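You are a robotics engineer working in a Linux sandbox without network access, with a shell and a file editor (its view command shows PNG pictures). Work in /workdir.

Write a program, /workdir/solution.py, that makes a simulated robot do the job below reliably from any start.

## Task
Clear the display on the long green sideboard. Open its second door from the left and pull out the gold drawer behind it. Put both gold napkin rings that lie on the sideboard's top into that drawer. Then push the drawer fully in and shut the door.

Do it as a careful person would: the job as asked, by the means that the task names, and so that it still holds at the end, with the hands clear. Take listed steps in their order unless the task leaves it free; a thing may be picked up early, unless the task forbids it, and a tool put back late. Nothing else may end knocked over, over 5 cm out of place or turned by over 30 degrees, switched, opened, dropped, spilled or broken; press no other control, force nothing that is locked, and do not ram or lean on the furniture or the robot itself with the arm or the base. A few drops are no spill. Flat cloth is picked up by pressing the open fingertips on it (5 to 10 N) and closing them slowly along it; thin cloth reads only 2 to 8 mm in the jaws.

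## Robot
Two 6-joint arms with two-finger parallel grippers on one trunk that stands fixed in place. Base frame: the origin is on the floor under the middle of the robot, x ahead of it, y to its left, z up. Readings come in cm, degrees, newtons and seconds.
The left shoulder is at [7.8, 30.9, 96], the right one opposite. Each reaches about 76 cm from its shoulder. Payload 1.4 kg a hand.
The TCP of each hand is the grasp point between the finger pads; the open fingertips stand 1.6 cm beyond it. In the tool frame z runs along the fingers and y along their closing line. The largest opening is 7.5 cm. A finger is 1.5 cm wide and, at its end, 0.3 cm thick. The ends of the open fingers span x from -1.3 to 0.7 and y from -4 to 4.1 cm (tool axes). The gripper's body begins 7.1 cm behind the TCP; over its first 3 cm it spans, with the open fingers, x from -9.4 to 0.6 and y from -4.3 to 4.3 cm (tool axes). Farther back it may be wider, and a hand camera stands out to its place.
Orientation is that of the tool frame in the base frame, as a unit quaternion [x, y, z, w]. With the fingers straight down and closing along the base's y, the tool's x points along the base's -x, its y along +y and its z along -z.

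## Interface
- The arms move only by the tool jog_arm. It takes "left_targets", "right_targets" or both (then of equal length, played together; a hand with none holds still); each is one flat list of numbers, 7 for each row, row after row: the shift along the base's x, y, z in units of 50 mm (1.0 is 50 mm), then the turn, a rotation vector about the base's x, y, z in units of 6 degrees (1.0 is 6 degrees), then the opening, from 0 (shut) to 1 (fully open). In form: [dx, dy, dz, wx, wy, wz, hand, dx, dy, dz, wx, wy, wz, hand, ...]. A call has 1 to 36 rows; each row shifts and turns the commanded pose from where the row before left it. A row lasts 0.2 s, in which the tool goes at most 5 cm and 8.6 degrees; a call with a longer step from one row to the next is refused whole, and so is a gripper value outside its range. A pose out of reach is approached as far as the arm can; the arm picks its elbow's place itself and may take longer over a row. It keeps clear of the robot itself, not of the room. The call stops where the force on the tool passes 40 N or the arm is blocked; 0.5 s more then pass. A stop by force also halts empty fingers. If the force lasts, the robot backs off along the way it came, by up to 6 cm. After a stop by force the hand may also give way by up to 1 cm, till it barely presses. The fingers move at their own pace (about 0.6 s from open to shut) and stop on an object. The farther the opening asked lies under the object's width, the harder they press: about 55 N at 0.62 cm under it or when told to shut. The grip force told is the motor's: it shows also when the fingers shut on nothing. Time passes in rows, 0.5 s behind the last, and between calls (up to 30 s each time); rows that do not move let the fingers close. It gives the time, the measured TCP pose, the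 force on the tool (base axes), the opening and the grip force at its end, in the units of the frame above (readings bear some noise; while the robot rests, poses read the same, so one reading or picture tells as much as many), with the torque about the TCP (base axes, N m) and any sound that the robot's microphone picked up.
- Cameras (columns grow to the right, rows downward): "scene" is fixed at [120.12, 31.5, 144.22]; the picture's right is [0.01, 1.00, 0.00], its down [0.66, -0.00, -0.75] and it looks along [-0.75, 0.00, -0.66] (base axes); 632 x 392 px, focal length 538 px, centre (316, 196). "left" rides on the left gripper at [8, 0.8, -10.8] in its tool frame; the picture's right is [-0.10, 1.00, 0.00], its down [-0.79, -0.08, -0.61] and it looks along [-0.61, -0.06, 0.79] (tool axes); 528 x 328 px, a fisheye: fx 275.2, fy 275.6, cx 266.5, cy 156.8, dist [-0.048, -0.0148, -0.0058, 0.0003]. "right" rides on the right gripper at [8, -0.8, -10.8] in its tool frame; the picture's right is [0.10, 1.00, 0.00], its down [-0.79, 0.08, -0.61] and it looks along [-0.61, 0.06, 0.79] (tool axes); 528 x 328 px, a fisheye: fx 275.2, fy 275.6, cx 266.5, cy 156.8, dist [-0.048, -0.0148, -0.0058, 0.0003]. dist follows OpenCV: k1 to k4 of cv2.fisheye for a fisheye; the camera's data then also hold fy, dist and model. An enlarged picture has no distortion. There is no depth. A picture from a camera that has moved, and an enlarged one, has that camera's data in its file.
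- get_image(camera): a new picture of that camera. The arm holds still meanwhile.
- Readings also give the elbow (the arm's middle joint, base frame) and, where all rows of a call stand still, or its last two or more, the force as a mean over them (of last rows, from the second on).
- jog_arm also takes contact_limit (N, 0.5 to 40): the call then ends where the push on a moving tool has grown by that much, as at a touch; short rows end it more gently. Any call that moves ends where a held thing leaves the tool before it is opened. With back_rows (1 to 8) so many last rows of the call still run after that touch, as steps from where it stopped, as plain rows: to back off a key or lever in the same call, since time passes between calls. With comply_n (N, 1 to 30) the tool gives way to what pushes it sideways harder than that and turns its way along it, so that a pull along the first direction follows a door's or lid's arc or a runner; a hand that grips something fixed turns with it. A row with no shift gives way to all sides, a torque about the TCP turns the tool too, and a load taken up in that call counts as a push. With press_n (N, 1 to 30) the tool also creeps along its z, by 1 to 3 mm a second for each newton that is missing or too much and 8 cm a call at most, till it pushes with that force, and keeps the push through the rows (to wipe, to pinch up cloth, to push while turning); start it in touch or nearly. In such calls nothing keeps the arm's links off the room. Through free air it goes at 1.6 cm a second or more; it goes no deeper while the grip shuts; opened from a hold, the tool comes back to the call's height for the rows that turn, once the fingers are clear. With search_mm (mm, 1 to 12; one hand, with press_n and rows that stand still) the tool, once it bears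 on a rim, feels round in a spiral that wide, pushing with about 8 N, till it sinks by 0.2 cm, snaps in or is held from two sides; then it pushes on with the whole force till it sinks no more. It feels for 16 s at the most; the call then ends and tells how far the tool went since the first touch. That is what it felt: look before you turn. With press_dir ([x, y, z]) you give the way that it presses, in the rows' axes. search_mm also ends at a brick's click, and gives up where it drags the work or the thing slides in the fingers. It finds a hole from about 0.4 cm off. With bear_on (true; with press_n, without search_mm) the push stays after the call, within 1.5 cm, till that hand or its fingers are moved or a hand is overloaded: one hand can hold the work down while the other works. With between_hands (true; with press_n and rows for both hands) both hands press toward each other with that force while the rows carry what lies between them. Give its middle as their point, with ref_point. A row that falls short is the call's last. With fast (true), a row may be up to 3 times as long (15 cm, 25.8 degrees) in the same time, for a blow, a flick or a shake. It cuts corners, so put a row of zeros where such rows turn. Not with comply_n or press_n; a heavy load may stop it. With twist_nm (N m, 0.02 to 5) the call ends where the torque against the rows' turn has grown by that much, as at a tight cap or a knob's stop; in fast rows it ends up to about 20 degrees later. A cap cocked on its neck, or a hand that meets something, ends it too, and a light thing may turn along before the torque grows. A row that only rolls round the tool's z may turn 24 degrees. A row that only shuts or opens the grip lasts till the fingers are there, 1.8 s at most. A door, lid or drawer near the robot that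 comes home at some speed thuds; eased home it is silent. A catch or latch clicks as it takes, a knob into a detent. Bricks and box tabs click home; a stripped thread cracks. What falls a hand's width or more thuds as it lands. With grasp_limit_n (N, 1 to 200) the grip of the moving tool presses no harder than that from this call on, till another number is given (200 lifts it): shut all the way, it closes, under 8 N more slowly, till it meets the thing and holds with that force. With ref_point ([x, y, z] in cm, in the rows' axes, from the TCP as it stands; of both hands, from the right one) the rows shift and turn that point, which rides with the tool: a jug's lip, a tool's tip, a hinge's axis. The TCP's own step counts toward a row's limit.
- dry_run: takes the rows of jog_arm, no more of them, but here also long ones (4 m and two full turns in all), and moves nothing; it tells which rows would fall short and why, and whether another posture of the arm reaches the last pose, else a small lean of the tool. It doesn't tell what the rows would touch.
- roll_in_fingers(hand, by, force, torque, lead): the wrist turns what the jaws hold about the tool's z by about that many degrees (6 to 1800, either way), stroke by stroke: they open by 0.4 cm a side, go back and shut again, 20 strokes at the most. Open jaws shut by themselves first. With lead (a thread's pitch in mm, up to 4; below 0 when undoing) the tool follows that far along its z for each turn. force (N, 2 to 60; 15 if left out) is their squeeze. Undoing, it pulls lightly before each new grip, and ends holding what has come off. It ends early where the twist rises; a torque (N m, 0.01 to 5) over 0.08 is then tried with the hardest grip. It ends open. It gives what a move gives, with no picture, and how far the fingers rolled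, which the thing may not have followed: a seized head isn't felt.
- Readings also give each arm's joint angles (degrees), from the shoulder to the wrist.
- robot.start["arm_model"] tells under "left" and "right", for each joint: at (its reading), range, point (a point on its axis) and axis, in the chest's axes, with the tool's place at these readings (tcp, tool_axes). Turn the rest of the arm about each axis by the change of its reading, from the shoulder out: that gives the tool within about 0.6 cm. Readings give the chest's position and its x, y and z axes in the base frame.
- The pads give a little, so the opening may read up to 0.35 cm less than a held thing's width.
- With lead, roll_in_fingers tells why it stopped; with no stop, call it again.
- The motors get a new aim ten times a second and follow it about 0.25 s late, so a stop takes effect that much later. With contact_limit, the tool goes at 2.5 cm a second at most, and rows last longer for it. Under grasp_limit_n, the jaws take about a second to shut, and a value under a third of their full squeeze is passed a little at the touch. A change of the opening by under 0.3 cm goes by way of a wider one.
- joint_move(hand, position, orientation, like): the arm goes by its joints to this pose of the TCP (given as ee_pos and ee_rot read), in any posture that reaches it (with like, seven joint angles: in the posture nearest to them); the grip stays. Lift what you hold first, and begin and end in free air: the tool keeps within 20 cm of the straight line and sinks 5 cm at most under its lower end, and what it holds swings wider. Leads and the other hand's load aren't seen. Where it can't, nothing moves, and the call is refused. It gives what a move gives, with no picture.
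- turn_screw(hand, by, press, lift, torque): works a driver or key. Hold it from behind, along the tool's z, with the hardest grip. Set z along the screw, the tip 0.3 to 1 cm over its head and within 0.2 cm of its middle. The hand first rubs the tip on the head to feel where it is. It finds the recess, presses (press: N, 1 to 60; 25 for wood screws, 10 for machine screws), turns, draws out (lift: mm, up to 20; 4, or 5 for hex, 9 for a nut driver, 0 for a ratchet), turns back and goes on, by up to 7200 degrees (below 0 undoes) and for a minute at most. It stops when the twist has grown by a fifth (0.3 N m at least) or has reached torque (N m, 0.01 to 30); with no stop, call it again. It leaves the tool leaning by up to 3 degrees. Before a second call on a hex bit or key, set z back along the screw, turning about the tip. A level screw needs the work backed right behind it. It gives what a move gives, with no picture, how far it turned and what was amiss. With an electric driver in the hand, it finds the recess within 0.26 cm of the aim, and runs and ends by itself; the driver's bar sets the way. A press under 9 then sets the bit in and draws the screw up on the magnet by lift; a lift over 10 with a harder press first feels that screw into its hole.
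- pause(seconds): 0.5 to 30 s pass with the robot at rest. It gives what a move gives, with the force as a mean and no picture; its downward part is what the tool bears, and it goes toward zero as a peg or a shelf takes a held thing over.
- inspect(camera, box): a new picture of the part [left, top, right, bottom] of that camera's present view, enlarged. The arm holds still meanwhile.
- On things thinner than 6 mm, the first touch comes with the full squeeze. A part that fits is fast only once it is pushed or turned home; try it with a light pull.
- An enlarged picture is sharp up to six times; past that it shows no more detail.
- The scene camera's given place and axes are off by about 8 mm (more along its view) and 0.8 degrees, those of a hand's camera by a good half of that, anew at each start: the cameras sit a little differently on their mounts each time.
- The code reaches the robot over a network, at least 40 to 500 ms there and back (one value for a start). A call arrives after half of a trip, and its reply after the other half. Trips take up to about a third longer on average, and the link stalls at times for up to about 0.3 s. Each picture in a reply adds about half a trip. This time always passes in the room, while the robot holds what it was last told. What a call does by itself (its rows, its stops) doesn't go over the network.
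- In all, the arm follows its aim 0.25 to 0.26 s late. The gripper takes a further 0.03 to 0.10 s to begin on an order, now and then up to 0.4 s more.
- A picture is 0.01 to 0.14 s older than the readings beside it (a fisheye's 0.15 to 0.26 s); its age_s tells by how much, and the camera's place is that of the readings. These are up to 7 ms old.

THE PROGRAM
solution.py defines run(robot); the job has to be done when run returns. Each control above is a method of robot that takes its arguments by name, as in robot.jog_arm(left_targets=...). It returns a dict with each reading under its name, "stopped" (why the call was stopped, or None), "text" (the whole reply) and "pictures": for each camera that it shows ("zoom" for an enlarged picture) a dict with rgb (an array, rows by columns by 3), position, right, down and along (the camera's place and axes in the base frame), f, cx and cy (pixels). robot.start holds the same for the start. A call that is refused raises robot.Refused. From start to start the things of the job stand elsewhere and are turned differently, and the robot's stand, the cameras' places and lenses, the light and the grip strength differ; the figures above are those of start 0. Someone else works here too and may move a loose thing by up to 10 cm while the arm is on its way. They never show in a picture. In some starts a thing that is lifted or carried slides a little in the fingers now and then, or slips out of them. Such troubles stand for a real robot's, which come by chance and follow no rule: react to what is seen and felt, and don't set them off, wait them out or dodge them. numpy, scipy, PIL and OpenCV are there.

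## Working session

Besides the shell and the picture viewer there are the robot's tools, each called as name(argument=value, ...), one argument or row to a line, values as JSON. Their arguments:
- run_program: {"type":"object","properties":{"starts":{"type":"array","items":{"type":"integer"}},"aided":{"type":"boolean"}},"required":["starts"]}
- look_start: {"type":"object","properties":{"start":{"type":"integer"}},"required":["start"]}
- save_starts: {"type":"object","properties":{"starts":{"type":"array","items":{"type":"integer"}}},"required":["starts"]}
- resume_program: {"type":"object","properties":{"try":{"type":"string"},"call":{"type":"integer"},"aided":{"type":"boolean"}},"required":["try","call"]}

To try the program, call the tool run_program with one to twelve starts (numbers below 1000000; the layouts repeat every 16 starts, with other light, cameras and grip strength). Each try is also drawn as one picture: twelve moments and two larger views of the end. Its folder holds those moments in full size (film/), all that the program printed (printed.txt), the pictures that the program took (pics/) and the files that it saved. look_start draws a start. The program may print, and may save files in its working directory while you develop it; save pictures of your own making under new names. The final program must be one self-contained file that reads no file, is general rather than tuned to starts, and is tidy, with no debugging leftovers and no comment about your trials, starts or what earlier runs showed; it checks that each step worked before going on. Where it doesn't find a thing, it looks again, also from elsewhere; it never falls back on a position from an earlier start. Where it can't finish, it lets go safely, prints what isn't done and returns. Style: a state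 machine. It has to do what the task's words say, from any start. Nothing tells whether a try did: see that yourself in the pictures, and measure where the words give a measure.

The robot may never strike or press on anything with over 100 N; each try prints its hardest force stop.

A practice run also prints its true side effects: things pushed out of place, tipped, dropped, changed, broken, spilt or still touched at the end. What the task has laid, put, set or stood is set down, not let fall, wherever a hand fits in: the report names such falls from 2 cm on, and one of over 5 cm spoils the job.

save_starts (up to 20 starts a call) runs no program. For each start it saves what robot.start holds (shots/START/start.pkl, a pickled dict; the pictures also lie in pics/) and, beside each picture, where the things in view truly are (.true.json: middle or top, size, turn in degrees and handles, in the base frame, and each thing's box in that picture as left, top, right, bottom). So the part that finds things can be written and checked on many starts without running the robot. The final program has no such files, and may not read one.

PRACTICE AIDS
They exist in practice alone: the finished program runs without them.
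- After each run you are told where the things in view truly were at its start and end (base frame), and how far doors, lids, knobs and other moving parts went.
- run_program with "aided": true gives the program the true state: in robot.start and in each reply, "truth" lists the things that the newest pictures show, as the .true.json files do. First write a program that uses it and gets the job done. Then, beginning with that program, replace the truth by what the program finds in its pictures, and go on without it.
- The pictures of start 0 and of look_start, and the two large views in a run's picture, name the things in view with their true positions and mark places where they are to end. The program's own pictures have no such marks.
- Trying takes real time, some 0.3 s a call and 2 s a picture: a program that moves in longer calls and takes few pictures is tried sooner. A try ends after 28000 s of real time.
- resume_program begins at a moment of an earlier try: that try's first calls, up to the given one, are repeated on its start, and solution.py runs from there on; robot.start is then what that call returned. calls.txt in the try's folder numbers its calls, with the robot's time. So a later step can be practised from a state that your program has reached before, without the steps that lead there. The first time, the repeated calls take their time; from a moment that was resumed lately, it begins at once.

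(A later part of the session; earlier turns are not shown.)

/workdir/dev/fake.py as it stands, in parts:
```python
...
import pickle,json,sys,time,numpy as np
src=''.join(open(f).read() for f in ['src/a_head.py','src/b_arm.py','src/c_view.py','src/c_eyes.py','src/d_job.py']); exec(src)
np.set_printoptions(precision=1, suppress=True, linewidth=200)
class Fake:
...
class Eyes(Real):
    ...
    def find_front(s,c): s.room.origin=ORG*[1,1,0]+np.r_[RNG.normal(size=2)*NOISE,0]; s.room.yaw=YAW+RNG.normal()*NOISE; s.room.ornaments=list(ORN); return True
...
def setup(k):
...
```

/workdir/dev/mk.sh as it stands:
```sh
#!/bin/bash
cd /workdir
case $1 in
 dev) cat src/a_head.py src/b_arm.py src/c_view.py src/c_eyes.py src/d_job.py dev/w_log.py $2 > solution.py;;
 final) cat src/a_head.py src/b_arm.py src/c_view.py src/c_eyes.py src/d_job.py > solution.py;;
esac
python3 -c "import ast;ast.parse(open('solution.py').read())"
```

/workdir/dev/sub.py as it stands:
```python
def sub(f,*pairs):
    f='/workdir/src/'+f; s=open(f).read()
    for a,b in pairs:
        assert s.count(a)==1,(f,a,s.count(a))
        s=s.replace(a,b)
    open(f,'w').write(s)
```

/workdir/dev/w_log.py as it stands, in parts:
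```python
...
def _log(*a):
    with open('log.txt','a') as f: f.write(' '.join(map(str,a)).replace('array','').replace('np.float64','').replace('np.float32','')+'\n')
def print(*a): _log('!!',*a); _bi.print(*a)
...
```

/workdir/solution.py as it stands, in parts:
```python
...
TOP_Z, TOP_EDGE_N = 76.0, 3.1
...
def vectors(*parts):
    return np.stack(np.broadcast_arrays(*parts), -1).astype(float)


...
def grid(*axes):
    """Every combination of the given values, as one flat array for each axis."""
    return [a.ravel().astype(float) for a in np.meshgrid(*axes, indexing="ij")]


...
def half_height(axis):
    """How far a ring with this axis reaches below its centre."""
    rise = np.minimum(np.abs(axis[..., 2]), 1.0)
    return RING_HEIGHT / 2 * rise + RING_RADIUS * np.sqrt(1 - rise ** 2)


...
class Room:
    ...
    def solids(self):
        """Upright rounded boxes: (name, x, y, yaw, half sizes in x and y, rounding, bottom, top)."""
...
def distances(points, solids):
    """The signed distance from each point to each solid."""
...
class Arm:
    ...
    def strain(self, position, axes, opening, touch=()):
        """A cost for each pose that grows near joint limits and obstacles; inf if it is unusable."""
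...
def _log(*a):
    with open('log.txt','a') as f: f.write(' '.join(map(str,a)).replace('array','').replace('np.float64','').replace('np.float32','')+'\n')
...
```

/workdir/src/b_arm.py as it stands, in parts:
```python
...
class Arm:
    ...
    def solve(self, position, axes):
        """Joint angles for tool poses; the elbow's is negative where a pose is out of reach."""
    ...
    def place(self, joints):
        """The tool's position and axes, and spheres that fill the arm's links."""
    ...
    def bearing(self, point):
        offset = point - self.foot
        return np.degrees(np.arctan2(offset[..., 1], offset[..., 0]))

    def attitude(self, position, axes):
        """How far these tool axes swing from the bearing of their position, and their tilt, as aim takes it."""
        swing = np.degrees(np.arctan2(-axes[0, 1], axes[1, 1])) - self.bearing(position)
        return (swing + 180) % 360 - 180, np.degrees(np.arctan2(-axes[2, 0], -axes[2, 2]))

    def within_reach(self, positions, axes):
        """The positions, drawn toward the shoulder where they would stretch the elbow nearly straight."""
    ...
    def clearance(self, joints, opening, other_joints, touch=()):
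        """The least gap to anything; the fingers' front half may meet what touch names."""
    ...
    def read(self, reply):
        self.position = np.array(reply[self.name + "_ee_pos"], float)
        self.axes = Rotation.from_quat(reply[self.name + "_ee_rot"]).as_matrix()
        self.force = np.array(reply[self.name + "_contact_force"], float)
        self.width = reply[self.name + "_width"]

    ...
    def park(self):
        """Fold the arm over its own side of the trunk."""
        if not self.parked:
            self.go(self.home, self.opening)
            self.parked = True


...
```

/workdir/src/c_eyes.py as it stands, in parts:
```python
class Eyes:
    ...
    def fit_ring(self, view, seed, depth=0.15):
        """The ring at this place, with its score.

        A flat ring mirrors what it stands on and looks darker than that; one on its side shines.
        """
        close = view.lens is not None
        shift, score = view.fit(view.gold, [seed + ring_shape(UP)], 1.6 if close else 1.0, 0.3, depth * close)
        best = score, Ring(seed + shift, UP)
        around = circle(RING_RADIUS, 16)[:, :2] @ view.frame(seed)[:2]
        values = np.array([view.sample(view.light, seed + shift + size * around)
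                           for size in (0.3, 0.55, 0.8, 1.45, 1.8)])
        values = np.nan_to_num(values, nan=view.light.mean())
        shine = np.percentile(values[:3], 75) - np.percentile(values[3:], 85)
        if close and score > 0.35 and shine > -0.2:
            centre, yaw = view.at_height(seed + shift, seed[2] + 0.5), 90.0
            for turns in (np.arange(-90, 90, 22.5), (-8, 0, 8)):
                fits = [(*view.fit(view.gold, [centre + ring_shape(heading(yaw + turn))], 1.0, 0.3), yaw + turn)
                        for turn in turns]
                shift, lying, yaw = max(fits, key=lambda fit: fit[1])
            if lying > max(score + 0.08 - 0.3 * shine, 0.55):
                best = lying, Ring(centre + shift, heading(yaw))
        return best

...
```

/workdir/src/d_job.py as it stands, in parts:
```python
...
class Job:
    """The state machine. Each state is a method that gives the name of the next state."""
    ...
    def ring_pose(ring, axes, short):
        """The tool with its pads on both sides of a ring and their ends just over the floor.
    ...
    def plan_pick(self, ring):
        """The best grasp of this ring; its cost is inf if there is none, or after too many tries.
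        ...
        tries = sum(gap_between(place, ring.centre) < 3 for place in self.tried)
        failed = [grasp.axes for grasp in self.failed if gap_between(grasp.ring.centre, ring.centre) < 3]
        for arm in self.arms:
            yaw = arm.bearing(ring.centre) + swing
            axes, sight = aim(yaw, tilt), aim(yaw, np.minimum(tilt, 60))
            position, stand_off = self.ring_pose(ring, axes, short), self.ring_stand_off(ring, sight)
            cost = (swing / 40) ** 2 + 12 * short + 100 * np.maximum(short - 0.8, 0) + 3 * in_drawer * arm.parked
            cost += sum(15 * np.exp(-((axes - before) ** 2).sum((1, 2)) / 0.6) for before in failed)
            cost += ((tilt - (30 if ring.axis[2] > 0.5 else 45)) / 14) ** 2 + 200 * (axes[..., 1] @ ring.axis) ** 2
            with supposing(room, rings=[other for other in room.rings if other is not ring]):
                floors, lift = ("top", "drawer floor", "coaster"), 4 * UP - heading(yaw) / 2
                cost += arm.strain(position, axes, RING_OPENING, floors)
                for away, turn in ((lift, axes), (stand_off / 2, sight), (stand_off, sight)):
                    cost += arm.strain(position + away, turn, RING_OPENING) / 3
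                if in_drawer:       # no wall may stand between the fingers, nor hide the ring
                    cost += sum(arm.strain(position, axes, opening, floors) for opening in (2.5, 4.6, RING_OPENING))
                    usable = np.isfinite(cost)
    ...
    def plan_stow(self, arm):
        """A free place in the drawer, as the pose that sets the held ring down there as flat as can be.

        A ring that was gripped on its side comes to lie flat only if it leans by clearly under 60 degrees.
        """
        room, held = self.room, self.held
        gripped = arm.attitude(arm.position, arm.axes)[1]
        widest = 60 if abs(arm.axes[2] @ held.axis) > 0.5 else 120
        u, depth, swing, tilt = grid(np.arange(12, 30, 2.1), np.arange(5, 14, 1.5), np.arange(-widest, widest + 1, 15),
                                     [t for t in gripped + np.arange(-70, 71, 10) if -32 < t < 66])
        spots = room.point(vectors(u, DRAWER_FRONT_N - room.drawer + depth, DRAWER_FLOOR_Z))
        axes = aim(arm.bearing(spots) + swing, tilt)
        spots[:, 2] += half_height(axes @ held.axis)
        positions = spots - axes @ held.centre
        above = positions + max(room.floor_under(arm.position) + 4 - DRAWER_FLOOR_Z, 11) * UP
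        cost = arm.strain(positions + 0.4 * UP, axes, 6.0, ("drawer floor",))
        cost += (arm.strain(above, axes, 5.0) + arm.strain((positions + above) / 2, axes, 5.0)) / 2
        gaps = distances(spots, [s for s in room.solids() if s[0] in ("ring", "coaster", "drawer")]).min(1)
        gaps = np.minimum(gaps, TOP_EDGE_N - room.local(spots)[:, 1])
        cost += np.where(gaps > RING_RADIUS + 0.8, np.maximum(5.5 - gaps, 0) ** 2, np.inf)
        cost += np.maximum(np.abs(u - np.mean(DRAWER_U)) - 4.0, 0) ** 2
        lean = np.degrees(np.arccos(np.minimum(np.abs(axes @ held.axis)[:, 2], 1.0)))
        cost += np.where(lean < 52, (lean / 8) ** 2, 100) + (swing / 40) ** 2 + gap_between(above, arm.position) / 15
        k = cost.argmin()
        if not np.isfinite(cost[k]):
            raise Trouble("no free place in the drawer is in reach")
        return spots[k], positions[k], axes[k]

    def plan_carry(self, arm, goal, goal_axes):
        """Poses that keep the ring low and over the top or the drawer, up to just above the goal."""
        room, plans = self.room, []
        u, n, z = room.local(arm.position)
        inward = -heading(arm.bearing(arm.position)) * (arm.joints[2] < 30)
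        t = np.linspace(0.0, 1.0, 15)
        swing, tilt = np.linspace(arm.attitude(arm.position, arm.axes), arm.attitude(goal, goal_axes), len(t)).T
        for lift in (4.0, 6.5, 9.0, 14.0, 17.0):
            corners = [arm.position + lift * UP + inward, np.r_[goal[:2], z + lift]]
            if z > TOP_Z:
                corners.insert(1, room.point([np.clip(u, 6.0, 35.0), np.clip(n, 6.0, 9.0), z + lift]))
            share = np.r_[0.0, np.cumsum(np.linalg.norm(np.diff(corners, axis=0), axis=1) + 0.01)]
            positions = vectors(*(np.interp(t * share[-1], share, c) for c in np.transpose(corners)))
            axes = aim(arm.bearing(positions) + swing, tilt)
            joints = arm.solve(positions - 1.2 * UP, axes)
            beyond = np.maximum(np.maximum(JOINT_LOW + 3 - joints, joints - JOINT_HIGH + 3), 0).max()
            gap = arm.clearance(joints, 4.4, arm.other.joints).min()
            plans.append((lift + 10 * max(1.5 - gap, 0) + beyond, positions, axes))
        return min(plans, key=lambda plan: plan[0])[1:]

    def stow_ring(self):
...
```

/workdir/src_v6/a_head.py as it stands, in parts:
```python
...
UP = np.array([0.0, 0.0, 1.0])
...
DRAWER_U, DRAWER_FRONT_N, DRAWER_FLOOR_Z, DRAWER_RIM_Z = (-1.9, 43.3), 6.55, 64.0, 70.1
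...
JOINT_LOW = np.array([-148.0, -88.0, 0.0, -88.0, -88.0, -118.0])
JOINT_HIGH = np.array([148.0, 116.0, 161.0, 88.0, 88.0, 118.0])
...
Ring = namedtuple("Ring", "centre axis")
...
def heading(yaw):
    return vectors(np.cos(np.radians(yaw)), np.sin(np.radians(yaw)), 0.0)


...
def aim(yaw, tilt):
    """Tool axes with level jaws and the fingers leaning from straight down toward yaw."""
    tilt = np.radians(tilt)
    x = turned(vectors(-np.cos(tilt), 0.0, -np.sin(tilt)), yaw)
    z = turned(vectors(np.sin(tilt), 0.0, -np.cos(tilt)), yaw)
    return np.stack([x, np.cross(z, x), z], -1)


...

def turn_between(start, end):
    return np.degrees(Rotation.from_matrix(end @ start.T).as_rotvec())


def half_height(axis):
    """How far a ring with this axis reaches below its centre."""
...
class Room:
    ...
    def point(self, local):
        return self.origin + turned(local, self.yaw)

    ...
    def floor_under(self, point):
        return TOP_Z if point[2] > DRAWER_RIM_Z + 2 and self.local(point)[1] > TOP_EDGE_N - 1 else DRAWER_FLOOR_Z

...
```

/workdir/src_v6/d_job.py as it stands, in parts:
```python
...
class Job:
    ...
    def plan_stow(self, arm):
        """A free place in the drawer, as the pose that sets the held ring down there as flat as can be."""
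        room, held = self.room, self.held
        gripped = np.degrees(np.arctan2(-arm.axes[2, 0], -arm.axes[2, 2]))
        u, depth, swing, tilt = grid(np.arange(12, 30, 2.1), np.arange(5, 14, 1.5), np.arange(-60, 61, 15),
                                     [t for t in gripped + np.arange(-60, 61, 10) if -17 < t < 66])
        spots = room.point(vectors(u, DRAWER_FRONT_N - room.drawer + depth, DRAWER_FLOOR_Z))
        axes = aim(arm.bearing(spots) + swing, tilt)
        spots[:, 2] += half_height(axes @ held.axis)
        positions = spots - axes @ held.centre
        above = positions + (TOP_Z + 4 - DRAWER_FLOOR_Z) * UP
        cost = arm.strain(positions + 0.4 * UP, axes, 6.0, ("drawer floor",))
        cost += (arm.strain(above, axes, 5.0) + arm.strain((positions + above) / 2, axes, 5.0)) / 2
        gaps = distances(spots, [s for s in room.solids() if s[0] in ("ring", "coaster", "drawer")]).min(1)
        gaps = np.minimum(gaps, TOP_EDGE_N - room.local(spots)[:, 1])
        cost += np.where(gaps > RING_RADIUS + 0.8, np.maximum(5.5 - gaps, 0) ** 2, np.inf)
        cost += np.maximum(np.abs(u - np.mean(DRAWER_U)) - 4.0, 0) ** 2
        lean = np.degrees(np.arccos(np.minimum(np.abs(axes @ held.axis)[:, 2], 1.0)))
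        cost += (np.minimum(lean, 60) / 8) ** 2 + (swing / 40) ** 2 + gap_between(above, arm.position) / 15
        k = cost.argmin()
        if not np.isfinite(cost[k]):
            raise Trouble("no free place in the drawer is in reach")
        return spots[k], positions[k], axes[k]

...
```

```bash
cd /workdir && python3 - <<'E'
exec(open('dev/sub.py').read())
sub('a_head.py',('''def turn_between(start, end):
    return np.degrees(Rotation.from_matrix(end @ start.T).as_rotvec())


''',''))
sub('d_job.py',('max(room.floor_under(arm.position) + 4 - DRAWER_FLOOR_Z, 11)','max(arm.position[2] + 2 - DRAWER_FLOOR_Z, 11)'))
E
cat > dev/t_right2.py <<'E'
# pick, carry and set-down of rings on their side in the drawer
import sys; KS=list(map(int,sys.argv[1:])); sys.argv=sys.argv[:1]
exec(open('dev/fake.py').read().split("if __name__")[0])
rng=np.random.default_rng(1)
for k in KS:
    st=setup(k); J=Job(Fake(st)); J.eyes.find_front('scene'); room=J.room; room.door=88.; room.drawer=23.; t=time.time()
    room.coasters=[room.point([u,17.8-23,64.4]) for u in (4.8,36.6)]; o=[]
    for a in J.arms: a.park()
    for yaw in range(0,180,30):
        for a in J.arms: a.position,a.axes,_=a.place(a.home)
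        u,d=rng.uniform(13,28),rng.uniform(5,15)
        r=Ring(room.point([u,DRAWER_FRONT_N-23+d,66.2]),heading(room.yaw+yaw)); room.rings=[r]; room.stowed=[Ring(room.point([u+(7 if u<20 else -7),-7,65.25]),UP)]
        g=J.plan_pick(r)
        if not np.isfinite(g.cost): o.append('   none %2.0f %2.0f    '%(u,d)); continue
        arm=g.arm; arm.position,arm.axes=J.ring_pose(r,g.axes,0.),g.axes; room.rings=[]
        J.held=Ring(arm.axes.T@(r.centre-arm.position)*[1,0,1],arm.axes.T@r.axis)
        s,goal,ga=J.plan_stow(arm); P,A=J.plan_carry(arm,goal,ga); Q=arm.solve(P,A)
        m=np.minimum(Q-JOINT_LOW,JOINT_HIGH-Q).min(); gap=arm.clearance(Q,4.4,arm.other.joints).min()
        o.append('%s%4.0f/%2.0f>%4.0f/%3.0f L%2.0f h%2.0f m%2.0f g%.0f'%(arm.name[0],*arm.attitude(arm.position,arm.axes),*arm.attitude(goal,ga),np.degrees(np.arccos(abs((ga@J.held.axis)[2]))),P[0,2]-arm.position[2],m,gap))
    print('%2d'%k,*o,sep='|')
E
export OMP_NUM_THREADS=1 OPENBLAS_NUM_THREADS=1
(python3 dev/t_right2.py 0 1 2 3 4 5 6 7 > /tmp/r1 & python3 dev/t_right2.py 8 9 10 11 12 13 14 15 > /tmp/r2; wait); cat /tmp/r1 /tmp/r2
(python3 dev/fake.py 0 1 2 3 4 5 6 7 > /tmp/r1 & python3 dev/fake.py 8 9 10 11 12 13 14 15 > /tmp/r2; wait); cat /tmp/r1 /tmp/r2
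```

```text
 0|l  10/48> 120/-22 L43 h 6 m-20 g2|l  10/48>  90/-22 L23 h 6 m24 g2|l  30/24> 120/-26 L40 h 4 m 8 g1|l  50/33> 120/-27 L35 h 4 m-34 g2|l  80/18>   0/ 28 L81 h 4 m28 g2|l -40/33> 120/-27 L33 h 4 m-60 g2
 1|l -40/42> 120/-28 L21 h 9 m10 g2|l -20/30> 120/-30 L31 h 9 m11 g2|l  20/33> 105/-27 L30 h 4 m28 g2|l  50/24> 105/-26 L40 h 4 m27 g2|l  80/27> 105/-23 L40 h 4 m24 g2|l -90/-3>  45/ 57 L33 h 6 m24 g2
 2|l -10/45> -45/-15 L30 h 6 m17 g3|l  20/12>  15/ 52 L50 h 4 m50 g2|l  30/45> 105/-25 L22 h 6 m27 g2|r  10/ 9>  15/ 59 L40 h 4 m32 g3|r  30/27> 120/-23 L41 h 4 m-39 g3|r  60/48> 120/-22 L21 h 4 m-36 g2
 3|l -10/18>  75/ 58 L50 h 6 m28 g3|r -40/-3>   0/ 57 L31 h 4 m32 g2|l  30/48> 120/-22 L27 h 9 m-25 g3|r  10/24>  90/-26 L40 h 4 m10 g2|r  50/21>  90/-29 L40 h 4 m21 g2|r  70/45>  90/-25 L20 h 4 m29 g3
 4|l -20/ 3>  15/ 53 L41 h 6 m31 g2|l  20/45> 120/-25 L20 h 9 m-30 g2|r -10/27>  90/-23 L42 h 6 m-2 g2|r  10/ 6>   0/ 56 L40 h 4 m38 g3|r  60/42>  90/-28 L24 h 6 m24 g3|r  80/27>  90/-23 L40 h 4 m33 g2
 5|l  10/-6> -15/ 24 L71 h 4 m29 g1|l -10/45> 105/-25 L20 h 9 m 4 g3|l  20/24> 105/-26 L40 h 4 m-3 g2|l  40/24> 105/-26 L40 h 9 m27 g3|l  10/45> -15/ 45 L90 h 6 m59 g2|l -70/15>  45/ 65 L40 h 9 m36 g2
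 6|l -20/39> 120/-31 L20 h 4 m-41 g1|l  40/ 9>  60/ 59 L48 h 4 m33 g2|l  20/45> 120/-25 L23 h 9 m-21 g2|l  20/42> 120/-28 L47 h 9 m-31 g2|l -60/24> 120/-26 L45 h 4 m-47 g1|l -50/39> 120/-31 L20 h 4 m-44 g1
 7|l -50/48> 120/-22 L36 h 6 m-28 g2|l  20/18>  60/ 58 L51 h 4 m33 g2|l  30/27> 105/-23 L40 h 4 m25 g1|l  60/18>  60/ 58 L51 h 4 m34 g2|l  90/-0>  60/ 60 L31 h 4 m32 g2|l -50/24> 120/-26 L40 h 9 m 9 g3
 8|l   0/51> 105/-19 L41 h 6 m23 g2|l   0/48>  90/-22 L22 h 6 m36 g2|l  30/36> 105/-24 L30 h 4 m26 g2|l  60/30> 120/-30 L30 h 4 m-1 g2|l  90/-0>  60/ 60 L30 h 4 m32 g2|l -50/21> 120/-29 L41 h 9 m-40 g2
 9|l -10/42>  15/-18 L30 h 4 m14 g2|l  20/24>  45/-26 L40 h 4 m11 g1|l  50/36> -45/-24 L30 h 4 m10 g3|l  81/24>  45/-26 L40 h 4 m11 g1|l -60/ 9>  75/ 59 L40 h 6 m29 g3|l -60/-12>  15/ 48 L33 h 6 m26 g2
10|l -30/51> 120/-19 L32 h 6 m-55 g3|l -30/27>  30/ 37 L80 h 4 m34 g3|l -20/48> 120/-22 L24 h 6 m-56 g2|r -30/24>-120/-26 L40 h 4 m-34 g4|r  20/36>-120/-24 L34 h 4 m-58 g3|r  30/48>-120/-22 L20 h 6 m-55 g2
11|l -40/18>  30/-22 L50 h 4 m12 g2|l  10/-6>  45/ 54 L32 h 4 m30 g2|l  10/39> 120/-31 L23 h 9 m10 g3|l  60/24> 120/-26 L40 h 4 m 9 g2|l  80/36> 120/-24 L31 h 4 m 8 g2|l -70/-9> -15/ 51 L30 h 4 m31 g3
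12|l -50/-0>  60/ 60 L32 h 6 m30 g2|l   0/45> 105/-25 L20 h 9 m-11 g2|l   0/45> 105/-25 L29 h 9 m27 g3|l  60/ 6>  45/ 56 L40 h 4 m44 g3|l  50/27>   0/ 47 L74 h 6 m33 g4|l -50/27> 120/-23 L41 h 4 m-29 g1
13|l  30/-0> -15/ 20 L78 h 4 m32 g2|l   0/45> 120/-25 L20 h 4 m-21 g1|l  40/27> 120/-23 L40 h 4 m-22 g2|l  60/24> 120/-26 L40 h 9 m 9 g3|l  20/45>   0/ 45 L90 h 4 m50 g2|l -50/18>  90/-22 L50 h 4 m16 g2
14|l -30/39> 120/-31 L20 h 9 m-24 g2|l  30/ 6>  60/ 56 L47 h 4 m36 g2|l  10/48> 105/-22 L25 h 9 m-7 g2|l  50/27> 120/-23 L40 h 9 m-9 g4|l  90/24> 105/-26 L40 h 4 m24 g2|l -60/39> 120/-31 L20 h 9 m-25 g2
15|l -40/48> 105/-22 L37 h 6 m-12 g2|l  20/15>  15/ 55 L50 h 4 m35 g2|r -30/30> 120/-30 L30 h 4 m-48 g3|r  10/18>  15/ 58 L50 h 4 m47 g3|r  30/ 3>   0/ 53 L40 h 9 m27 g4|l -40/21> 120/-29 L40 h 9 m11 g2
start 0 The job is done.
start 1 The job is done.
start 2 The job is done.
start 3 The job is done.
start 4 The job is done.
start 5 The job is done.
start 6 The job is done.
start 7 The job is done.
start 8 The job is done.
start 9 The job is done.
start 10 The job is done.
start 11 The job is done.
start 12 The job is done.
start 13 The job is done.
start 14 The job is done.
start 15 The job is done.
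```

```bash
cd /workdir && export OMP_NUM_THREADS=1 OPENBLAS_NUM_THREADS=1
(T=a timeout 570 python3 dev/t_surv.py $(grep -E 'runs/0(3[3-9]|4)' /tmp/rl.txt | awk 'NR%2==0') > /tmp/r1 2>&1 & T=b timeout 570 python3 dev/t_surv.py $(grep -E 'runs/0(3[3-9]|4)' /tmp/rl.txt | awk 'NR%2==1') > /tmp/r2 2>&1; wait); grep -c "lying ok" /tmp/r1 /tmp/r2; grep -hv "lying ok" /tmp/r1 /tmp/r2 | sed 's/np.float64//g' | cut -c1-190
```

```text
/tmp/r1:28
/tmp/r2:24
033_start296010 115 left [('FALSE', [4.4, 39.4, 76.4], (0.0), 0.61)] [[16.2, 19.5, 77.2], [-7.6, 14.7, 77.2]]
033_start296010 125 left [('FALSE', [16.8, 31.3, 74.3], (1.0), 0.78)] [[16.2, 19.5, 77.2], [15.7, -11.6, 1.2]]
033_start296010 127 left [('FALSE', [16.8, 31.0, 74.4], (1.0), 0.77)] [[16.2, 19.5, 77.2], [15.7, -11.6, 1.2]]
035_start26 099 left [('FALSE', [9.6, 58.3, 77.4], (0.0), 0.67)] [[18.3, -6.9, 66.1], [-7.4, 15.0, 77.2]]
035_start26 110 scene [('WRONG', [19.2, -7.2, 65.2], (1.0), 0.0)] [[18.3, -6.9, 66.1], [12.3, -3.6, 65.2]]
041_start301428 068 right [('FALSE', [22.8, 17.8, 75.9], (1.0), 0.75)] [[21.6, 13.6, 77.2], [-0.1, 5.0, 77.2]]
046_start960922 029 left [('FALSE', [17.3, -9.8, 62.9], (0.0), 0.56)] [[16.3, -12.8, 66.1], [18.5, -6.7, 65.2]]
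046_start960922 033 scene [('WRONG', [15.6, -12.1, 65.2], (1.0), 0.0)] [[16.3, -12.8, 66.1], [18.5, -6.7, 65.2]]
046_start960922 053 scene [('WRONG', [15.7, -12.1, 65.2], (1.0), 0.0)] [[16.3, -12.8, 66.1], [18.5, -6.7, 65.2]]
hit,false,missed,side [333, 6, 190, 3]
033_start130090 093 left [('FALSE', [4.0, 40.5, 76.1], (0.0), 0.59), ('FALSE', [-5.5, 27.9, 77.4], (1.0), 0.55)] [[18.1, -6.6, 65.2], [-7.4, 14.9, 77.2]]
034_start3 110 scene [('FALSE', [14.8, 1.0, 65.2], (1.0), 0.0)] [[18.5, -4.8, 67.7], [18.1, -5.5, 65.2]]
034_start3 135 left [('WRONG', [20.2, -7.6, 64.1], (1.0), 0.68)] [[20.7, -8.0, 66.4], [18.2, -5.4, 65.2]]
034_start3 139 right [('FALSE', [-37.9, 21.5, 78.4], (1.0), 0.57)] [[20.7, -8.0, 66.4], [18.2, -5.4, 65.2]]
034_start3 143 right [('FALSE', [-6.0, 2.2, 77.4], (1.0), 0.65)] [[20.7, -8.0, 66.4], [18.2, -5.4, 65.2]]
035_start2 078 right [('FALSE', [-12.3, 10.9, 79.5], (1.0), 0.79)] [[10.6, 14.7, 77.2], [-8.4, 8.7, 77.2]]
035_start2 128 scene [('WRONG', [11.5, -6.8, 65.2], (1.0), 0.0)] [[14.5, -8.0, 66.1], [15.0, -2.3, 65.2]]
035_start751021 100 scene [('WRONG', [28.5, -11.4, 65.2], (1.0), 0.0)] [[29.8, -12.0, 66.1], [20.7, -4.5, 65.2]]
035_start751021 108 left [('FALSE', [32.9, -14.1, 63.0], (0.0), 0.64)] [[29.8, -12.0, 66.1], [20.7, -4.5, 65.2]]
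035_start751021 115 left [('FALSE', [34.3, -11.2, 63.7], (1.0), 0.67)] [[29.8, -12.0, 66.1], [20.7, -4.5, 65.2]]
035_start751021 135 scene [('WRONG', [28.4, -11.4, 65.2], (1.0), 0.0)] [[29.8, -12.0, 66.1], [20.9, -5.2, 65.2]]
035_start751021 150 scene [('WRONG', [28.5, -11.4, 65.2], (1.0), 0.0)] [[29.8, -12.0, 66.1], [20.9, -5.2, 65.2]]
035_start751021 164 scene [('WRONG', [28.5, -11.4, 65.2], (1.0), 0.0)] [[29.8, -12.0, 66.1], [20.9, -5.2, 65.2]]
035_start751021 178 scene [('WRONG', [28.5, -11.4, 65.2], (1.0), 0.0)] [[29.8, -12.0, 66.1], [20.9, -5.2, 65.2]]
035_start751021 194 scene [('WRONG', [28.5, -11.4, 65.2], (1.0), 0.0)] [[29.8, -12.0, 66.1], [20.9, -5.2, 65.2]]
035_start751021 210 scene [('WRONG', [28.5, -11.4, 65.2], (1.0), 0.0)] [[29.8, -12.0, 66.1], [20.9, -5.2, 65.2]]
036_start26 090 left [('FALSE', [25.7, 11.7, 77.9], (1.0), 0.58)] [[17.6, 7.9, 77.2], [-7.4, 14.5, 77.2]]
036_start26 094 left [('FALSE', [4.2, 41.0, 76.4], (0.0), 0.59)] [[17.6, 7.9, 77.2], [-7.4, 14.5, 77.2]]
042_start499703 095 left [('FALSE', [32.8, 2.7, 78.6], (1.0), 0.63), ('FALSE', [18.4, -2.0, 68.5], (1.0), 0.74)] [[18.9, -5.3, 65.2], [1.7, 15.3, 77.2]]
042_start499703 101 left [('FALSE', [31.5, 2.6, 78.2], (1.0), 0.64)] [[18.9, -5.3, 65.2], [1.7, 15.3, 77.2]]
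042_start578490 082 left [('FALSE', [27.0, 15.5, 77.8], (1.0), 0.6)] [[17.7, 10.0, 77.2], [-7.6, 14.9, 77.2]]
042_start578490 112 left [('FALSE', [4.0, 40.7, 76.5], (0.0), 0.6)] [[18.1, -7.0, 65.2], [-7.6, 14.9, 77.2]]
hit,false,missed,side [349, 15, 185, 9]
```

```bash
cd /workdir && python3 - <<'E'
exec(open('dev/sub.py').read())
sub('c_eyes.py',('0.08 - 0.3 * shine, 0.55)','0.08 - 0.3 * shine, 0.63)'))
sub('b_arm.py',('''    def attitude(self, position, axes):
        """How far these tool axes swing from the bearing of their position, and their tilt, as aim takes it."""
        swing = np.degrees(np.arctan2(-axes[0, 1], axes[1, 1])) - self.bearing(position)
        return (swing + 180) % 360 - 180, np.degrees(np.arctan2(-axes[2, 0], -axes[2, 2]))

''',''))
sub('d_job.py',
('''        gripped = arm.attitude(arm.position, arm.axes)[1]
        widest = 60 if abs(arm.axes[2] @ held.axis) > 0.5 else 120
''','''        gripped = np.degrees(np.arctan2(-arm.axes[2, 0], -arm.axes[2, 2]))
        widest, least, most = (60, -17, 66) if abs(arm.axes[2] @ held.axis) > 0.5 else (120, -37, 72)
'''),
('if -32 < t < 66]','if least < t < most]'),
('''        swing, tilt = np.linspace(arm.attitude(arm.position, arm.axes), arm.attitude(goal, goal_axes), len(t)).T
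''','''        axes = arm.place(np.linspace(arm.joints, arm.solve(goal, goal_axes), len(t)))[1]
'''),
('''            axes = aim(arm.bearing(positions) + swing, tilt)
            joints''','''            joints'''),
('''            plans.append((lift + 10 * max(1.5 - gap, 0) + beyond, positions, axes))
        return min(plans, key=lambda plan: plan[0])[1:]
''','''            plans.append((lift + 10 * max(1.5 - gap, 0) + beyond, positions))
        return min(plans, key=lambda plan: plan[0])[1], axes
'''))
s=open('dev/t_right2.py').read()
s=s.replace("rng=np","def att(arm,p,a): return (np.degrees(np.arctan2(-a[0,1],a[1,1]))-arm.bearing(p)+180)%360-180, np.degrees(np.arctan2(-a[2,0],-a[2,2]))\nrng=np").replace('arm.attitude(','att(arm,')
open('dev/t_right2.py','w').write(s)
E
export OMP_NUM_THREADS=1 OPENBLAS_NUM_THREADS=1
(python3 dev/t_right2.py 0 1 2 3 4 5 6 7 > /tmp/r1 & python3 dev/t_right2.py 8 9 10 11 12 13 14 15 > /tmp/r2; wait); cat /tmp/r1 /tmp/r2
(python3 dev/fake.py 0 1 2 3 4 5 6 7 > /tmp/r1 & python3 dev/fake.py 8 9 10 11 12 13 14 15 > /tmp/r2; wait); cat /tmp/r1 /tmp/r2 | sort | cut -d' ' -f3- | uniq -c; sed -n '/def plan_stow/,/def stow_ring/p' src/d_job.py
```

```text
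 0|l  10/48> 120/-22 L43 h 9 m 6 g2|l  10/48>  90/-22 L23 h 6 m30 g2|l  30/24> 120/-36 L30 h 9 m 9 g3|l  50/33> 120/-27 L35 h 4 m 7 g2|l  80/18> 120/-32 L44 h 4 m 7 g2|l -40/33> 120/-27 L33 h 9 m-5 g2
 1|l -40/42> 120/-28 L21 h14 m10 g5|l -20/30> 120/-30 L31 h 9 m11 g3|l  20/33> 105/-27 L30 h 4 m28 g2|l  50/24> 120/-36 L30 h 4 m12 g2|l  80/27> 120/-33 L30 h 4 m 9 g2|l -90/-3>  45/ 57 L33 h 6 m26 g2
 2|l -10/45> -45/-15 L30 h 6 m17 g3|l  20/12>  15/ 52 L50 h 4 m50 g2|l  30/45> 105/-25 L22 h 6 m27 g2|r  10/ 9>  15/ 59 L40 h 4 m32 g3|r  30/27> 120/-33 L31 h 4 m 7 g2|r  60/48> 120/-22 L21 h 4 m 6 g2
 3|l -10/18> 120/-32 L40 h 9 m 7 g2|r -40/-3>   0/ 57 L31 h 4 m32 g2|l  30/48> 120/-22 L27 h 9 m 6 g3|r  10/24> 105/-36 L30 h 4 m28 g3|r  50/21>  90/-29 L40 h 4 m29 g2|r  70/45>  90/-25 L20 h 4 m28 g2
 4|l -20/ 3>  15/ 53 L41 h 6 m31 g2|l  20/45> 120/-25 L20 h 9 m 6 g2|r -10/27>  90/-33 L33 h 6 m26 g2|r  10/ 6>   0/ 56 L40 h 4 m38 g3|r  60/42>  90/-28 L24 h 6 m28 g3|r  80/27> 105/-33 L30 h 4 m27 g3
 5|l  10/-6> -15/ 24 L71 h 4 m29 g1|l -10/45> 105/-25 L20 h 9 m25 g3|l  20/24> 120/-36 L30 h 4 m 9 g2|l  40/24> 120/-36 L30 h 4 m12 g2|l  10/45> -15/ 45 L90 h 6 m59 g2|l -70/15> 120/-35 L40 h 9 m12 g2
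 6|l -20/39> 120/-31 L20 h 9 m 7 g2|l  40/ 9>  60/ 59 L48 h 4 m33 g2|l  20/45> 120/-25 L23 h 9 m 7 g2|l  20/42> 120/-28 L47 h 9 m 7 g2|l -60/24> 120/-36 L36 h 9 m 8 g2|l -50/39> 120/-31 L20 h 9 m 7 g2
 7|l -50/48> 120/-22 L36 h 4 m 6 g1|l  20/18> 120/-32 L41 h 4 m 7 g2|l  30/27> 120/-33 L31 h 4 m10 g2|l  60/18> 120/-32 L41 h 4 m 7 g2|l  90/-0>  60/ 60 L31 h 4 m32 g2|l -50/24> 120/-36 L31 h 9 m10 g2
 8|l   0/51> 105/-19 L41 h 9 m23 g2|l   0/48>  90/-22 L22 h 6 m41 g2|l  30/36> 120/-34 L20 h 4 m11 g2|l  60/30> 120/-30 L30 h 4 m 8 g2|l  90/-0>  60/ 70 L20 h 6 m23 g1|l -50/21> 120/-29 L41 h 9 m 8 g2
 9|l -10/42>  15/-18 L30 h 4 m14 g2|l  20/24>  45/-26 L40 h 4 m11 g1|l  50/36> -45/-24 L30 h 4 m10 g3|l  81/24>  45/-26 L40 h 4 m11 g1|l -60/ 9>  75/ 59 L40 h 4 m29 g2|l -60/-12>  15/ 48 L33 h 4 m29 g2
10|l -30/51> 120/-19 L32 h 6 m 6 g2|l -30/27> 120/-33 L30 h 6 m-6 g3|l -20/48> 120/-22 L24 h 9 m 6 g2|r -30/24>-120/-36 L30 h 4 m 7 g3|r  20/36>-120/-34 L26 h 9 m 7 g3|r  30/48>-120/-22 L20 h 9 m 6 g2
11|l -40/18> -75/-32 L40 h 4 m23 g2|l  10/-6>  45/ 54 L32 h 4 m30 g2|l  10/39> 120/-31 L23 h 9 m10 g3|l  60/24> 120/-36 L30 h 4 m12 g2|l  80/36> 120/-34 L21 h 4 m10 g2|l -70/-9> -15/ 51 L30 h 4 m31 g3
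12|l -50/-0>  60/ 60 L32 h 4 m31 g2|l   0/45> 105/-25 L20 h 9 m25 g2|l   0/45> 105/-25 L29 h 9 m27 g3|l  60/ 6>  45/ 56 L40 h 4 m44 g3|l  50/27> 120/-33 L46 h 9 m 8 g3|l -50/27> 120/-33 L31 h14 m 8 g6
13|l  30/-0> -15/ 20 L78 h 4 m32 g2|l   0/45> 120/-25 L20 h 9 m 7 g3|l  40/27> 120/-33 L30 h 4 m 8 g2|l  60/24> 120/-36 L30 h 9 m10 g3|l  20/45>   0/ 45 L90 h 4 m50 g2|l -50/18> 120/-32 L41 h 9 m10 g2
14|l -30/39> 120/-31 L20 h 9 m 8 g2|l  30/ 6>  60/ 56 L47 h 4 m36 g2|l  10/48> 105/-22 L25 h 9 m24 g2|l  50/27> 120/-33 L31 h 9 m 8 g3|l  90/24> 120/-36 L30 h 4 m 9 g2|l -60/39> 120/-31 L20 h 9 m 8 g2
15|l -40/48> 105/-22 L37 h 4 m24 g1|l  20/15> 120/-35 L40 h 4 m 8 g1|r -30/30> 120/-30 L30 h 4 m 7 g2|r  10/18> 120/-32 L40 h 4 m 7 g3|r  30/ 3>   0/ 53 L40 h 9 m27 g4|l -40/21> 120/-29 L40 h 9 m11 g2
     16 The job is done.
    def plan_stow(self, arm):
        """A free place in the drawer, as the pose that sets the held ring down there as flat as can be.

        A ring that was gripped on its side comes to lie flat only if it leans by clearly under 60 degrees.
        """
        room, held = self.room, self.held
        gripped = np.degrees(np.arctan2(-arm.axes[2, 0], -arm.axes[2, 2]))
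        widest, least, most = (60, -17, 66) if abs(arm.axes[2] @ held.axis) > 0.5 else (120, -37, 72)
        u, depth, swing, tilt = grid(np.arange(12, 30, 2.1), np.arange(5, 14, 1.5), np.arange(-widest, widest + 1, 15),
                                     [t for t in gripped + np.arange(-70, 71, 10) if least < t < most])
        spots = room.point(vectors(u, DRAWER_FRONT_N - room.drawer + depth, DRAWER_FLOOR_Z))
        axes = aim(arm.bearing(spots) + swing, tilt)
        spots[:, 2] += half_height(axes @ held.axis)
        positions = spots - axes @ held.centre
        above = positions + max(arm.position[2] + 2 - DRAWER_FLOOR_Z, 11) * UP
        cost = arm.strain(positions + 0.4 * UP, axes, 6.0, ("drawer floor",))
        cost += (arm.strain(above, axes, 5.0) + arm.strain((positions + above) / 2, axes, 5.0)) / 2
        gaps = distances(spots, [s for s in room.solids() if s[0] in ("ring", "coaster", "drawer")]).min(1)
        gaps = np.minimum(gaps, TOP_EDGE_N - room.local(spots)[:, 1])
        cost += np.where(gaps > RING_RADIUS + 0.8, np.maximum(5.5 - gaps, 0) ** 2, np.inf)
        cost += np.maximum(np.abs(u - np.mean(DRAWER_U)) - 4.0, 0) ** 2
        lean = np.degrees(np.arccos(np.minimum(np.abs(axes @ held.axis)[:, 2], 1.0)))
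        cost += np.where(lean < 52, (lean / 8) ** 2, 100) + (swing / 40) ** 2 + gap_between(above, arm.position) / 15
        k = cost.argmin()
        if not np.isfinite(cost[k]):
            raise Trouble("no free place in the drawer is in reach")
        return spots[k], positions[k], axes[k]

    def plan_carry(self, arm, goal, goal_axes):
        """Poses that keep the ring low and over the top or the drawer, up to just above the goal."""
        room, plans = self.room, []
        u, n, z = room.local(arm.position)
        inward = -heading(arm.bearing(arm.position)) * (arm.joints[2] < 30)
        t = np.linspace(0.0, 1.0, 15)
        axes = arm.place(np.linspace(arm.joints, arm.solve(goal, goal_axes), len(t)))[1]
        for lift in (4.0, 6.5, 9.0, 14.0, 17.0):
            corners = [arm.position + lift * UP + inward, np.r_[goal[:2], z + lift]]
            if z > TOP_Z:
                corners.insert(1, room.point([np.clip(u, 6.0, 35.0), np.clip(n, 6.0, 9.0), z + lift]))
            share = np.r_[0.0, np.cumsum(np.linalg.norm(np.diff(corners, axis=0), axis=1) + 0.01)]
            positions = vectors(*(np.interp(t * share[-1], share, c) for c in np.transpose(corners)))
            joints = arm.solve(positions - 1.2 * UP, axes)
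            beyond = np.maximum(np.maximum(JOINT_LOW + 3 - joints, joints - JOINT_HIGH + 3), 0).max()
            gap = arm.clearance(joints, 4.4, arm.other.joints).min()
            plans.append((lift + 10 * max(1.5 - gap, 0) + beyond, positions))
        return min(plans, key=lambda plan: plan[0])[1], axes

    def stow_ring(self):
```

```bash
cd /workdir && cat > dev/x_side.py <<'E'

# dev: set the first ring down on its side
_plan=Job.plan_stow
def _side(s,arm):
    if getattr(s,'laid',0) or arm.position[2]<TOP_Z: return _plan(s,arm)
    room,held=s.room,s.held; gripped=np.degrees(np.arctan2(-arm.axes[2,0],-arm.axes[2,2]))
    if gripped<36: return _plan(s,arm)
    rng=np.random.default_rng(int(abs(arm.position[0])*1000))
    u,depth,swing,tilt=grid(np.arange(12,30,2.1),np.arange(6,14,1.5),np.arange(-120,121,15),[max(gripped-78,-38)])
    spots=room.point(vectors(u,DRAWER_FRONT_N-room.drawer+depth,DRAWER_FLOOR_Z)); axes=aim(arm.bearing(spots)+swing,tilt)
    spots[:,2]+=half_height(axes@held.axis); positions=spots-axes@held.centre
    cost=arm.strain(positions+.4*UP,axes,6.0,('drawer floor',))+arm.strain(positions+16*UP,axes,5.0)/2+arm.strain(positions+8*UP,axes,5.0)/2
    gaps=distances(spots,[x for x in room.solids() if x[0] in('ring','coaster','drawer')]).min(1)
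    cost+=np.where(gaps>3.2,0,np.inf)+12*rng.random(len(cost)); k=cost.argmin()
    if not np.isfinite(cost[k]): return _plan(s,arm)
    s.laid=1; _log('== LAID on side',u[k],depth[k],swing[k],tilt[k]); return spots[k],positions[k],axes[k]
Job.plan_stow=_side
E
dev/mk.sh dev dev/x_side.py && sed -i 's/(30 if ring.axis\[2\] > 0.5 else 45)/(55 if not in_drawer and not self.room.stowed else 30 if ring.axis[2] > 0.5 else 45)/' solution.py && grep -c "55 if not in_drawer" solution.py
```

```text
1
```

run_program(
  starts=[26,16,17,18,19,25,27,29],
  aided=true,
)

```text
start 26: the program ran to its end; ended at 337 s after 178 calls; force stops 0; side effects: napkin ring tipped; napkin ring was dropped, not set down; napkin ring was let fall 12 cm into its place; picture: runs/047_start26/film.png
truly, at the start (base frame, cm): second sideboard door middle [66.7, -2.3, 48.4], turned to 0.0 degrees (shut 0.0, open 100.0); napkin ring middle [73.6, 2.0, 77.2], turned 128.0 degrees; napkin ring middle [78.8, 27.2, 77.2], turned -45.0 degrees
truly, at the end (base frame, cm): second sideboard door middle [66.6, -2.3, 48.4], turned to 0.0 degrees (shut 0.0, open 100.0)
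truly, parts that move: second sideboard door turns from 0 (shut) to 100 (open) degrees: 0 at the start, 0 to 89.7 on the way, 0 at the end; first sideboard door turns from 0 (shut) to 108 (open) degrees: 0 at the start, 0 to 0 on the way, 0 at the end; coaster drawer slides from 0 (shut) to 280 (open) mm: 0 at the start, 0 to 230.8 on the way, -0 at the end; napkin drawer slides from 0 (shut) to 280 (open) mm: 0 at the start, 0 to 0 on the way, 0 at the end; left lamp price tag turns from -2 (shut) to 150 (open) degrees: -0 at the start, -0 to -0 on the way, -0 at the end; third sideboard door turns from 0 (shut) to 100 (open) degrees: 0 at the start, 0 to 0 on the way, 0 at the end
stow_ring: the left arm was stopped (stopped in row 20 (left hand): the held thing left the tool; the commanded pose is now the measured one)
pick_ring: the ring is not seen where it lay
pick_ring: a ring is out of reach
a ring has fallen into the drawer and cannot be picked up again
Not done: set both rings down in the drawer

start 16: the program ran to its end; ended at 309 s after 139 calls; force stops 0; side effects: none; picture: runs/047_start16/film.png
truly, at the start (base frame, cm): second sideboard door middle [57.3, 61.7, 48.4], turned to 0.0 degrees (shut 0.0, open 100.0); napkin ring middle [34.4, 69.8, 77.2], turned -10.0 degrees; napkin ring middle [27.8, 76.1, 77.2], turned 69.0 degrees; small marble obelisk middle [19.3, 82.0, 80.5], turned 0.0 degrees; left marble lamp middle [9.8, 86.2, 114.3], turned 0.0 degrees
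truly, at the end (base frame, cm): second sideboard door middle [57.3, 61.6, 48.4], turned to 0.0 degrees (shut 0.0, open 100.0)
truly, parts that move: second sideboard door turns from 0 (shut) to 100 (open) degrees: 0 at the start, 0 to 81.9 on the way, 0 at the end; first sideboard door turns from 0 (shut) to 108 (open) degrees: 0 at the start, 0 to 0 on the way, 0 at the end; coaster drawer slides from 0 (shut) to 280 (open) mm: 0 at the start, 0 to 187.7 on the way, -0 at the end; napkin drawer slides from 0 (shut) to 280 (open) mm: 0 at the start, 0 to 0 on the way, 0 at the end; left lamp price tag turns from -2 (shut) to 150 (open) degrees: -0 at the start, -0 to -0 on the way, -0 at the end
The job is done.

start 17: the program ran to its end; ended at 302 s after 157 calls; force stops 0; side effects: none; picture: runs/047_start17/film.png
truly, at the start (base frame, cm): second sideboard door middle [62.9, 31.4, 48.4], turned to 0.0 degrees (shut 0.0, open 100.0); napkin ring middle [67.1, 40.8, 77.2], turned -19.0 degrees; napkin ring middle [55.8, 57.9, 77.2], turned -105.0 degrees
truly, at the end (base frame, cm): second sideboard door middle [62.9, 31.4, 48.4], turned to 0.0 degrees (shut 0.0, open 100.0)
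truly, parts that move: second sideboard door turns from 0 (shut) to 100 (open) degrees: 0 at the start, 0 to 89.2 on the way, 0 at the end; first sideboard door turns from 0 (shut) to 108 (open) degrees: 0 at the start, 0 to 0 on the way, 0 at the end; coaster drawer slides from 0 (shut) to 280 (open) mm: 0 at the start, 0 to 241.3 on the way, -0 at the end; napkin drawer slides from 0 (shut) to 280 (open) mm: 0 at the start, 0 to 0 on the way, 0 at the end; left lamp price tag turns from -2 (shut) to 150 (open) degrees: -0 at the start, -0 to -0 on the way, -0 at the end
The job is done.

start 18: the program ran to its end; ended at 415 s after 180 calls; force stops 0; side effects: none; picture: runs/047_start18/film.png
truly, at the start (base frame, cm): second sideboard door middle [55.8, 10.2, 48.4], turned to 0.0 degrees (shut 0.0, open 100.0); napkin ring middle [55.2, 29.1, 77.2], turned 59.0 degrees; napkin ring middle [37.4, 38.0, 77.2], turned -140.0 degrees; small marble obelisk middle [51.8, 42.9, 80.5], turned -45.0 degrees; left lamp price tag middle [43.6, 57.1, 111.6], turned to -0.0 degrees (shut -2.0, open 150.0); left marble lamp middle [39.6, 61.1, 114.3], turned -45.0 degrees
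truly, at the end (base frame, cm): second sideboard door middle [55.8, 10.2, 48.4], turned to 0.0 degrees (shut 0.0, open 100.0); left marble lamp middle [39.6, 61.1, 114.3], turned -45.0 degrees; left lamp price tag middle [43.6, 57.1, 111.6], turned to -0.0 degrees (shut -2.0, open 150.0); small marble obelisk middle [51.8, 42.9, 80.5], turned -45.0 degrees
truly, parts that move: second sideboard door turns from 0 (shut) to 100 (open) degrees: 0 at the start, 0 to 86.3 on the way, 0 at the end; left lamp price tag turns from -2 (shut) to 150 (open) degrees: -0 at the start, -0 to -0 on the way, -0 at the end; first sideboard door turns from 0 (shut) to 108 (open) degrees: 0 at the start, 0 to 0 on the way, 0 at the end; coaster drawer slides from 0 (shut) to 280 (open) mm: 0 at the start, 0 to 255.6 on the way, -0 at the end; napkin drawer slides from 0 (shut) to 280 (open) mm: 0 at the start, 0 to 0 on the way, 0 at the end
The job is done.

start 19: the program ran to its end; ended at 328 s after 160 calls; force stops 0; side effects: none; picture: runs/047_start19/film.png
truly, at the start (base frame, cm): second sideboard door middle [55.8, 3.1, 48.4], turned to 0.0 degrees (shut 0.0, open 100.0); napkin ring middle [60.4, 14.4, 77.2], turned -127.0 degrees; napkin ring middle [50.3, 17.2, 77.2], turned -36.0 degrees; small marble obelisk middle [58.8, 36.1, 80.5], turned -45.0 degrees; left marble lamp middle [39.6, 54.0, 114.3], turned -45.0 degrees; tall glass vase middle [77.3, 20.6, 97.1], turned -45.0 degrees
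truly, at the end (base frame, cm): second sideboard door middle [55.8, 3.1, 48.4], turned to 0.0 degrees (shut 0.0, open 100.0); left marble lamp middle [39.6, 54.0, 114.3], turned -45.0 degrees; left lamp price tag middle [43.7, 50.0, 111.6], turned to -0.0 degrees (shut -2.0, open 150.0); small marble obelisk middle [58.8, 36.1, 80.5], turned -45.0 degrees
truly, parts that move: second sideboard door turns from 0 (shut) to 100 (open) degrees: 0 at the start, 0 to 89.8 on the way, 0 at the end; left lamp price tag turns from -2 (shut) to 150 (open) degrees: -0 at the start, -0 to -0 on the way, -0 at the end; first sideboard door turns from 0 (shut) to 108 (open) degrees: 0 at the start, 0 to 0 on the way, 0 at the end; coaster drawer slides from 0 (shut) to 280 (open) mm: 0 at the start, 0 to 239.9 on the way, -0 at the end; napkin drawer slides from 0 (shut) to 280 (open) mm: 0 at the start, 0 to 0 on the way, 0 at the end; left marble lamp knob turns from 0 (shut) to 90 (open) degrees: 90 at the start, 90 to 90 on the way, 90 at the end
The job is done.

start 25: the program ran to its end; ended at 367 s after 163 calls; force stops 0; side effects: none; picture: runs/047_start25/film.png
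truly, at the start (base frame, cm): second sideboard door middle [52.3, 46.7, 48.4], turned to 0.0 degrees (shut 0.0, open 100.0); napkin ring middle [35.1, 61.0, 77.2], turned 141.0 degrees; napkin ring middle [26.6, 64.3, 77.2], turned 42.0 degrees; small marble obelisk middle [17.2, 67.0, 80.5], turned 0.0 degrees; left lamp price tag middle [10.5, 71.2, 111.6], turned to -0.0 degrees (shut -2.0, open 150.0); left marble lamp middle [4.8, 71.2, 114.3], turned 0.0 degrees
truly, at the end (base frame, cm): second sideboard door middle [52.3, 46.6, 48.4], turned to 0.0 degrees (shut 0.0, open 100.0); small marble obelisk middle [17.2, 67.0, 80.5], turned 0.0 degrees; left marble lamp middle [4.8, 71.2, 114.3], turned 0.0 degrees; left lamp price tag middle [10.5, 71.2, 111.6], turned to -0.0 degrees (shut -2.0, open 150.0)
truly, parts that move: second sideboard door turns from 0 (shut) to 100 (open) degrees: 0 at the start, 0 to 87.9 on the way, 0 at the end; left lamp price tag turns from -2 (shut) to 150 (open) degrees: -0 at the start, -0 to -0 on the way, -0 at the end; first sideboard door turns from 0 (shut) to 108 (open) degrees: 0 at the start, 0 to 0 on the way, 0 at the end; coaster drawer slides from 0 (shut) to 280 (open) mm: 0 at the start, 0 to 247 on the way, 0.7 at the end; napkin drawer slides from 0 (shut) to 280 (open) mm: 0 at the start, 0 to 0 on the way, 0 at the end
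The job is done.

start 27: the program ran to its end; ended at 349 s after 165 calls; force stops 0; side effects: none; picture: runs/047_start27/film.png
truly, at the start (base frame, cm): second sideboard door middle [59.4, 27.8, 48.4], turned to 0.0 degrees (shut 0.0, open 100.0); napkin ring middle [72.3, 27.9, 77.2], turned 138.0 degrees; napkin ring middle [61.0, 41.9, 77.2], turned 31.0 degrees
truly, at the end (base frame, cm): second sideboard door middle [59.4, 27.8, 48.4], turned to 0.0 degrees (shut 0.0, open 100.0)
truly, parts that move: second sideboard door turns from 0 (shut) to 100 (open) degrees: 0 at the start, 0 to 89.7 on the way, 0 at the end; first sideboard door turns from 0 (shut) to 108 (open) degrees: 0 at the start, 0 to 0 on the way, 0 at the end; coaster drawer slides from 0 (shut) to 280 (open) mm: 0 at the start, 0 to 233.3 on the way, -0 at the end; left lamp price tag turns from -2 (shut) to 150 (open) degrees: -0 at the start, -0 to -0 on the way, -0 at the end; napkin drawer slides from 0 (shut) to 280 (open) mm: 0 at the start, 0 to 0 on the way, 0 at the end
The job is done.

start 29: the program ran to its end; ended at 341 s after 169 calls; force stops 0; side effects: none; picture: runs/047_start29/film.png
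truly, at the start (base frame, cm): second sideboard door middle [62.9, 17.2, 48.4], turned to 0.0 degrees (shut 0.0, open 100.0); napkin ring middle [71.3, 26.0, 77.2], turned 42.0 degrees; napkin ring middle [70.6, 16.8, 77.2], turned -65.0 degrees; small marble obelisk middle [66.7, 42.2, 80.5], turned -45.0 degrees
truly, at the end (base frame, cm): second sideboard door middle [62.9, 17.2, 48.4], turned to 0.0 degrees (shut 0.0, open 100.0); left marble lamp middle [46.7, 68.2, 114.3], turned -45.0 degrees; left lamp price tag middle [50.7, 64.1, 111.6], turned to -0.0 degrees (shut -2.0, open 150.0)
truly, parts that move: second sideboard door turns from 0 (shut) to 100 (open) degrees: 0 at the start, 0 to 89.6 on the way, 0 at the end; first sideboard door turns from 0 (shut) to 108 (open) degrees: 0 at the start, 0 to 0 on the way, 0 at the end; coaster drawer slides from 0 (shut) to 280 (open) mm: 0 at the start, 0 to 236.2 on the way, -0 at the end; left lamp price tag turns from -2 (shut) to 150 (open) degrees: -0 at the start, -0 to -0 on the way, -0 at the end; napkin drawer slides from 0 (shut) to 280 (open) mm: 0 at the start, 0 to 0 on the way, 0 at the end
The job is done.
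```

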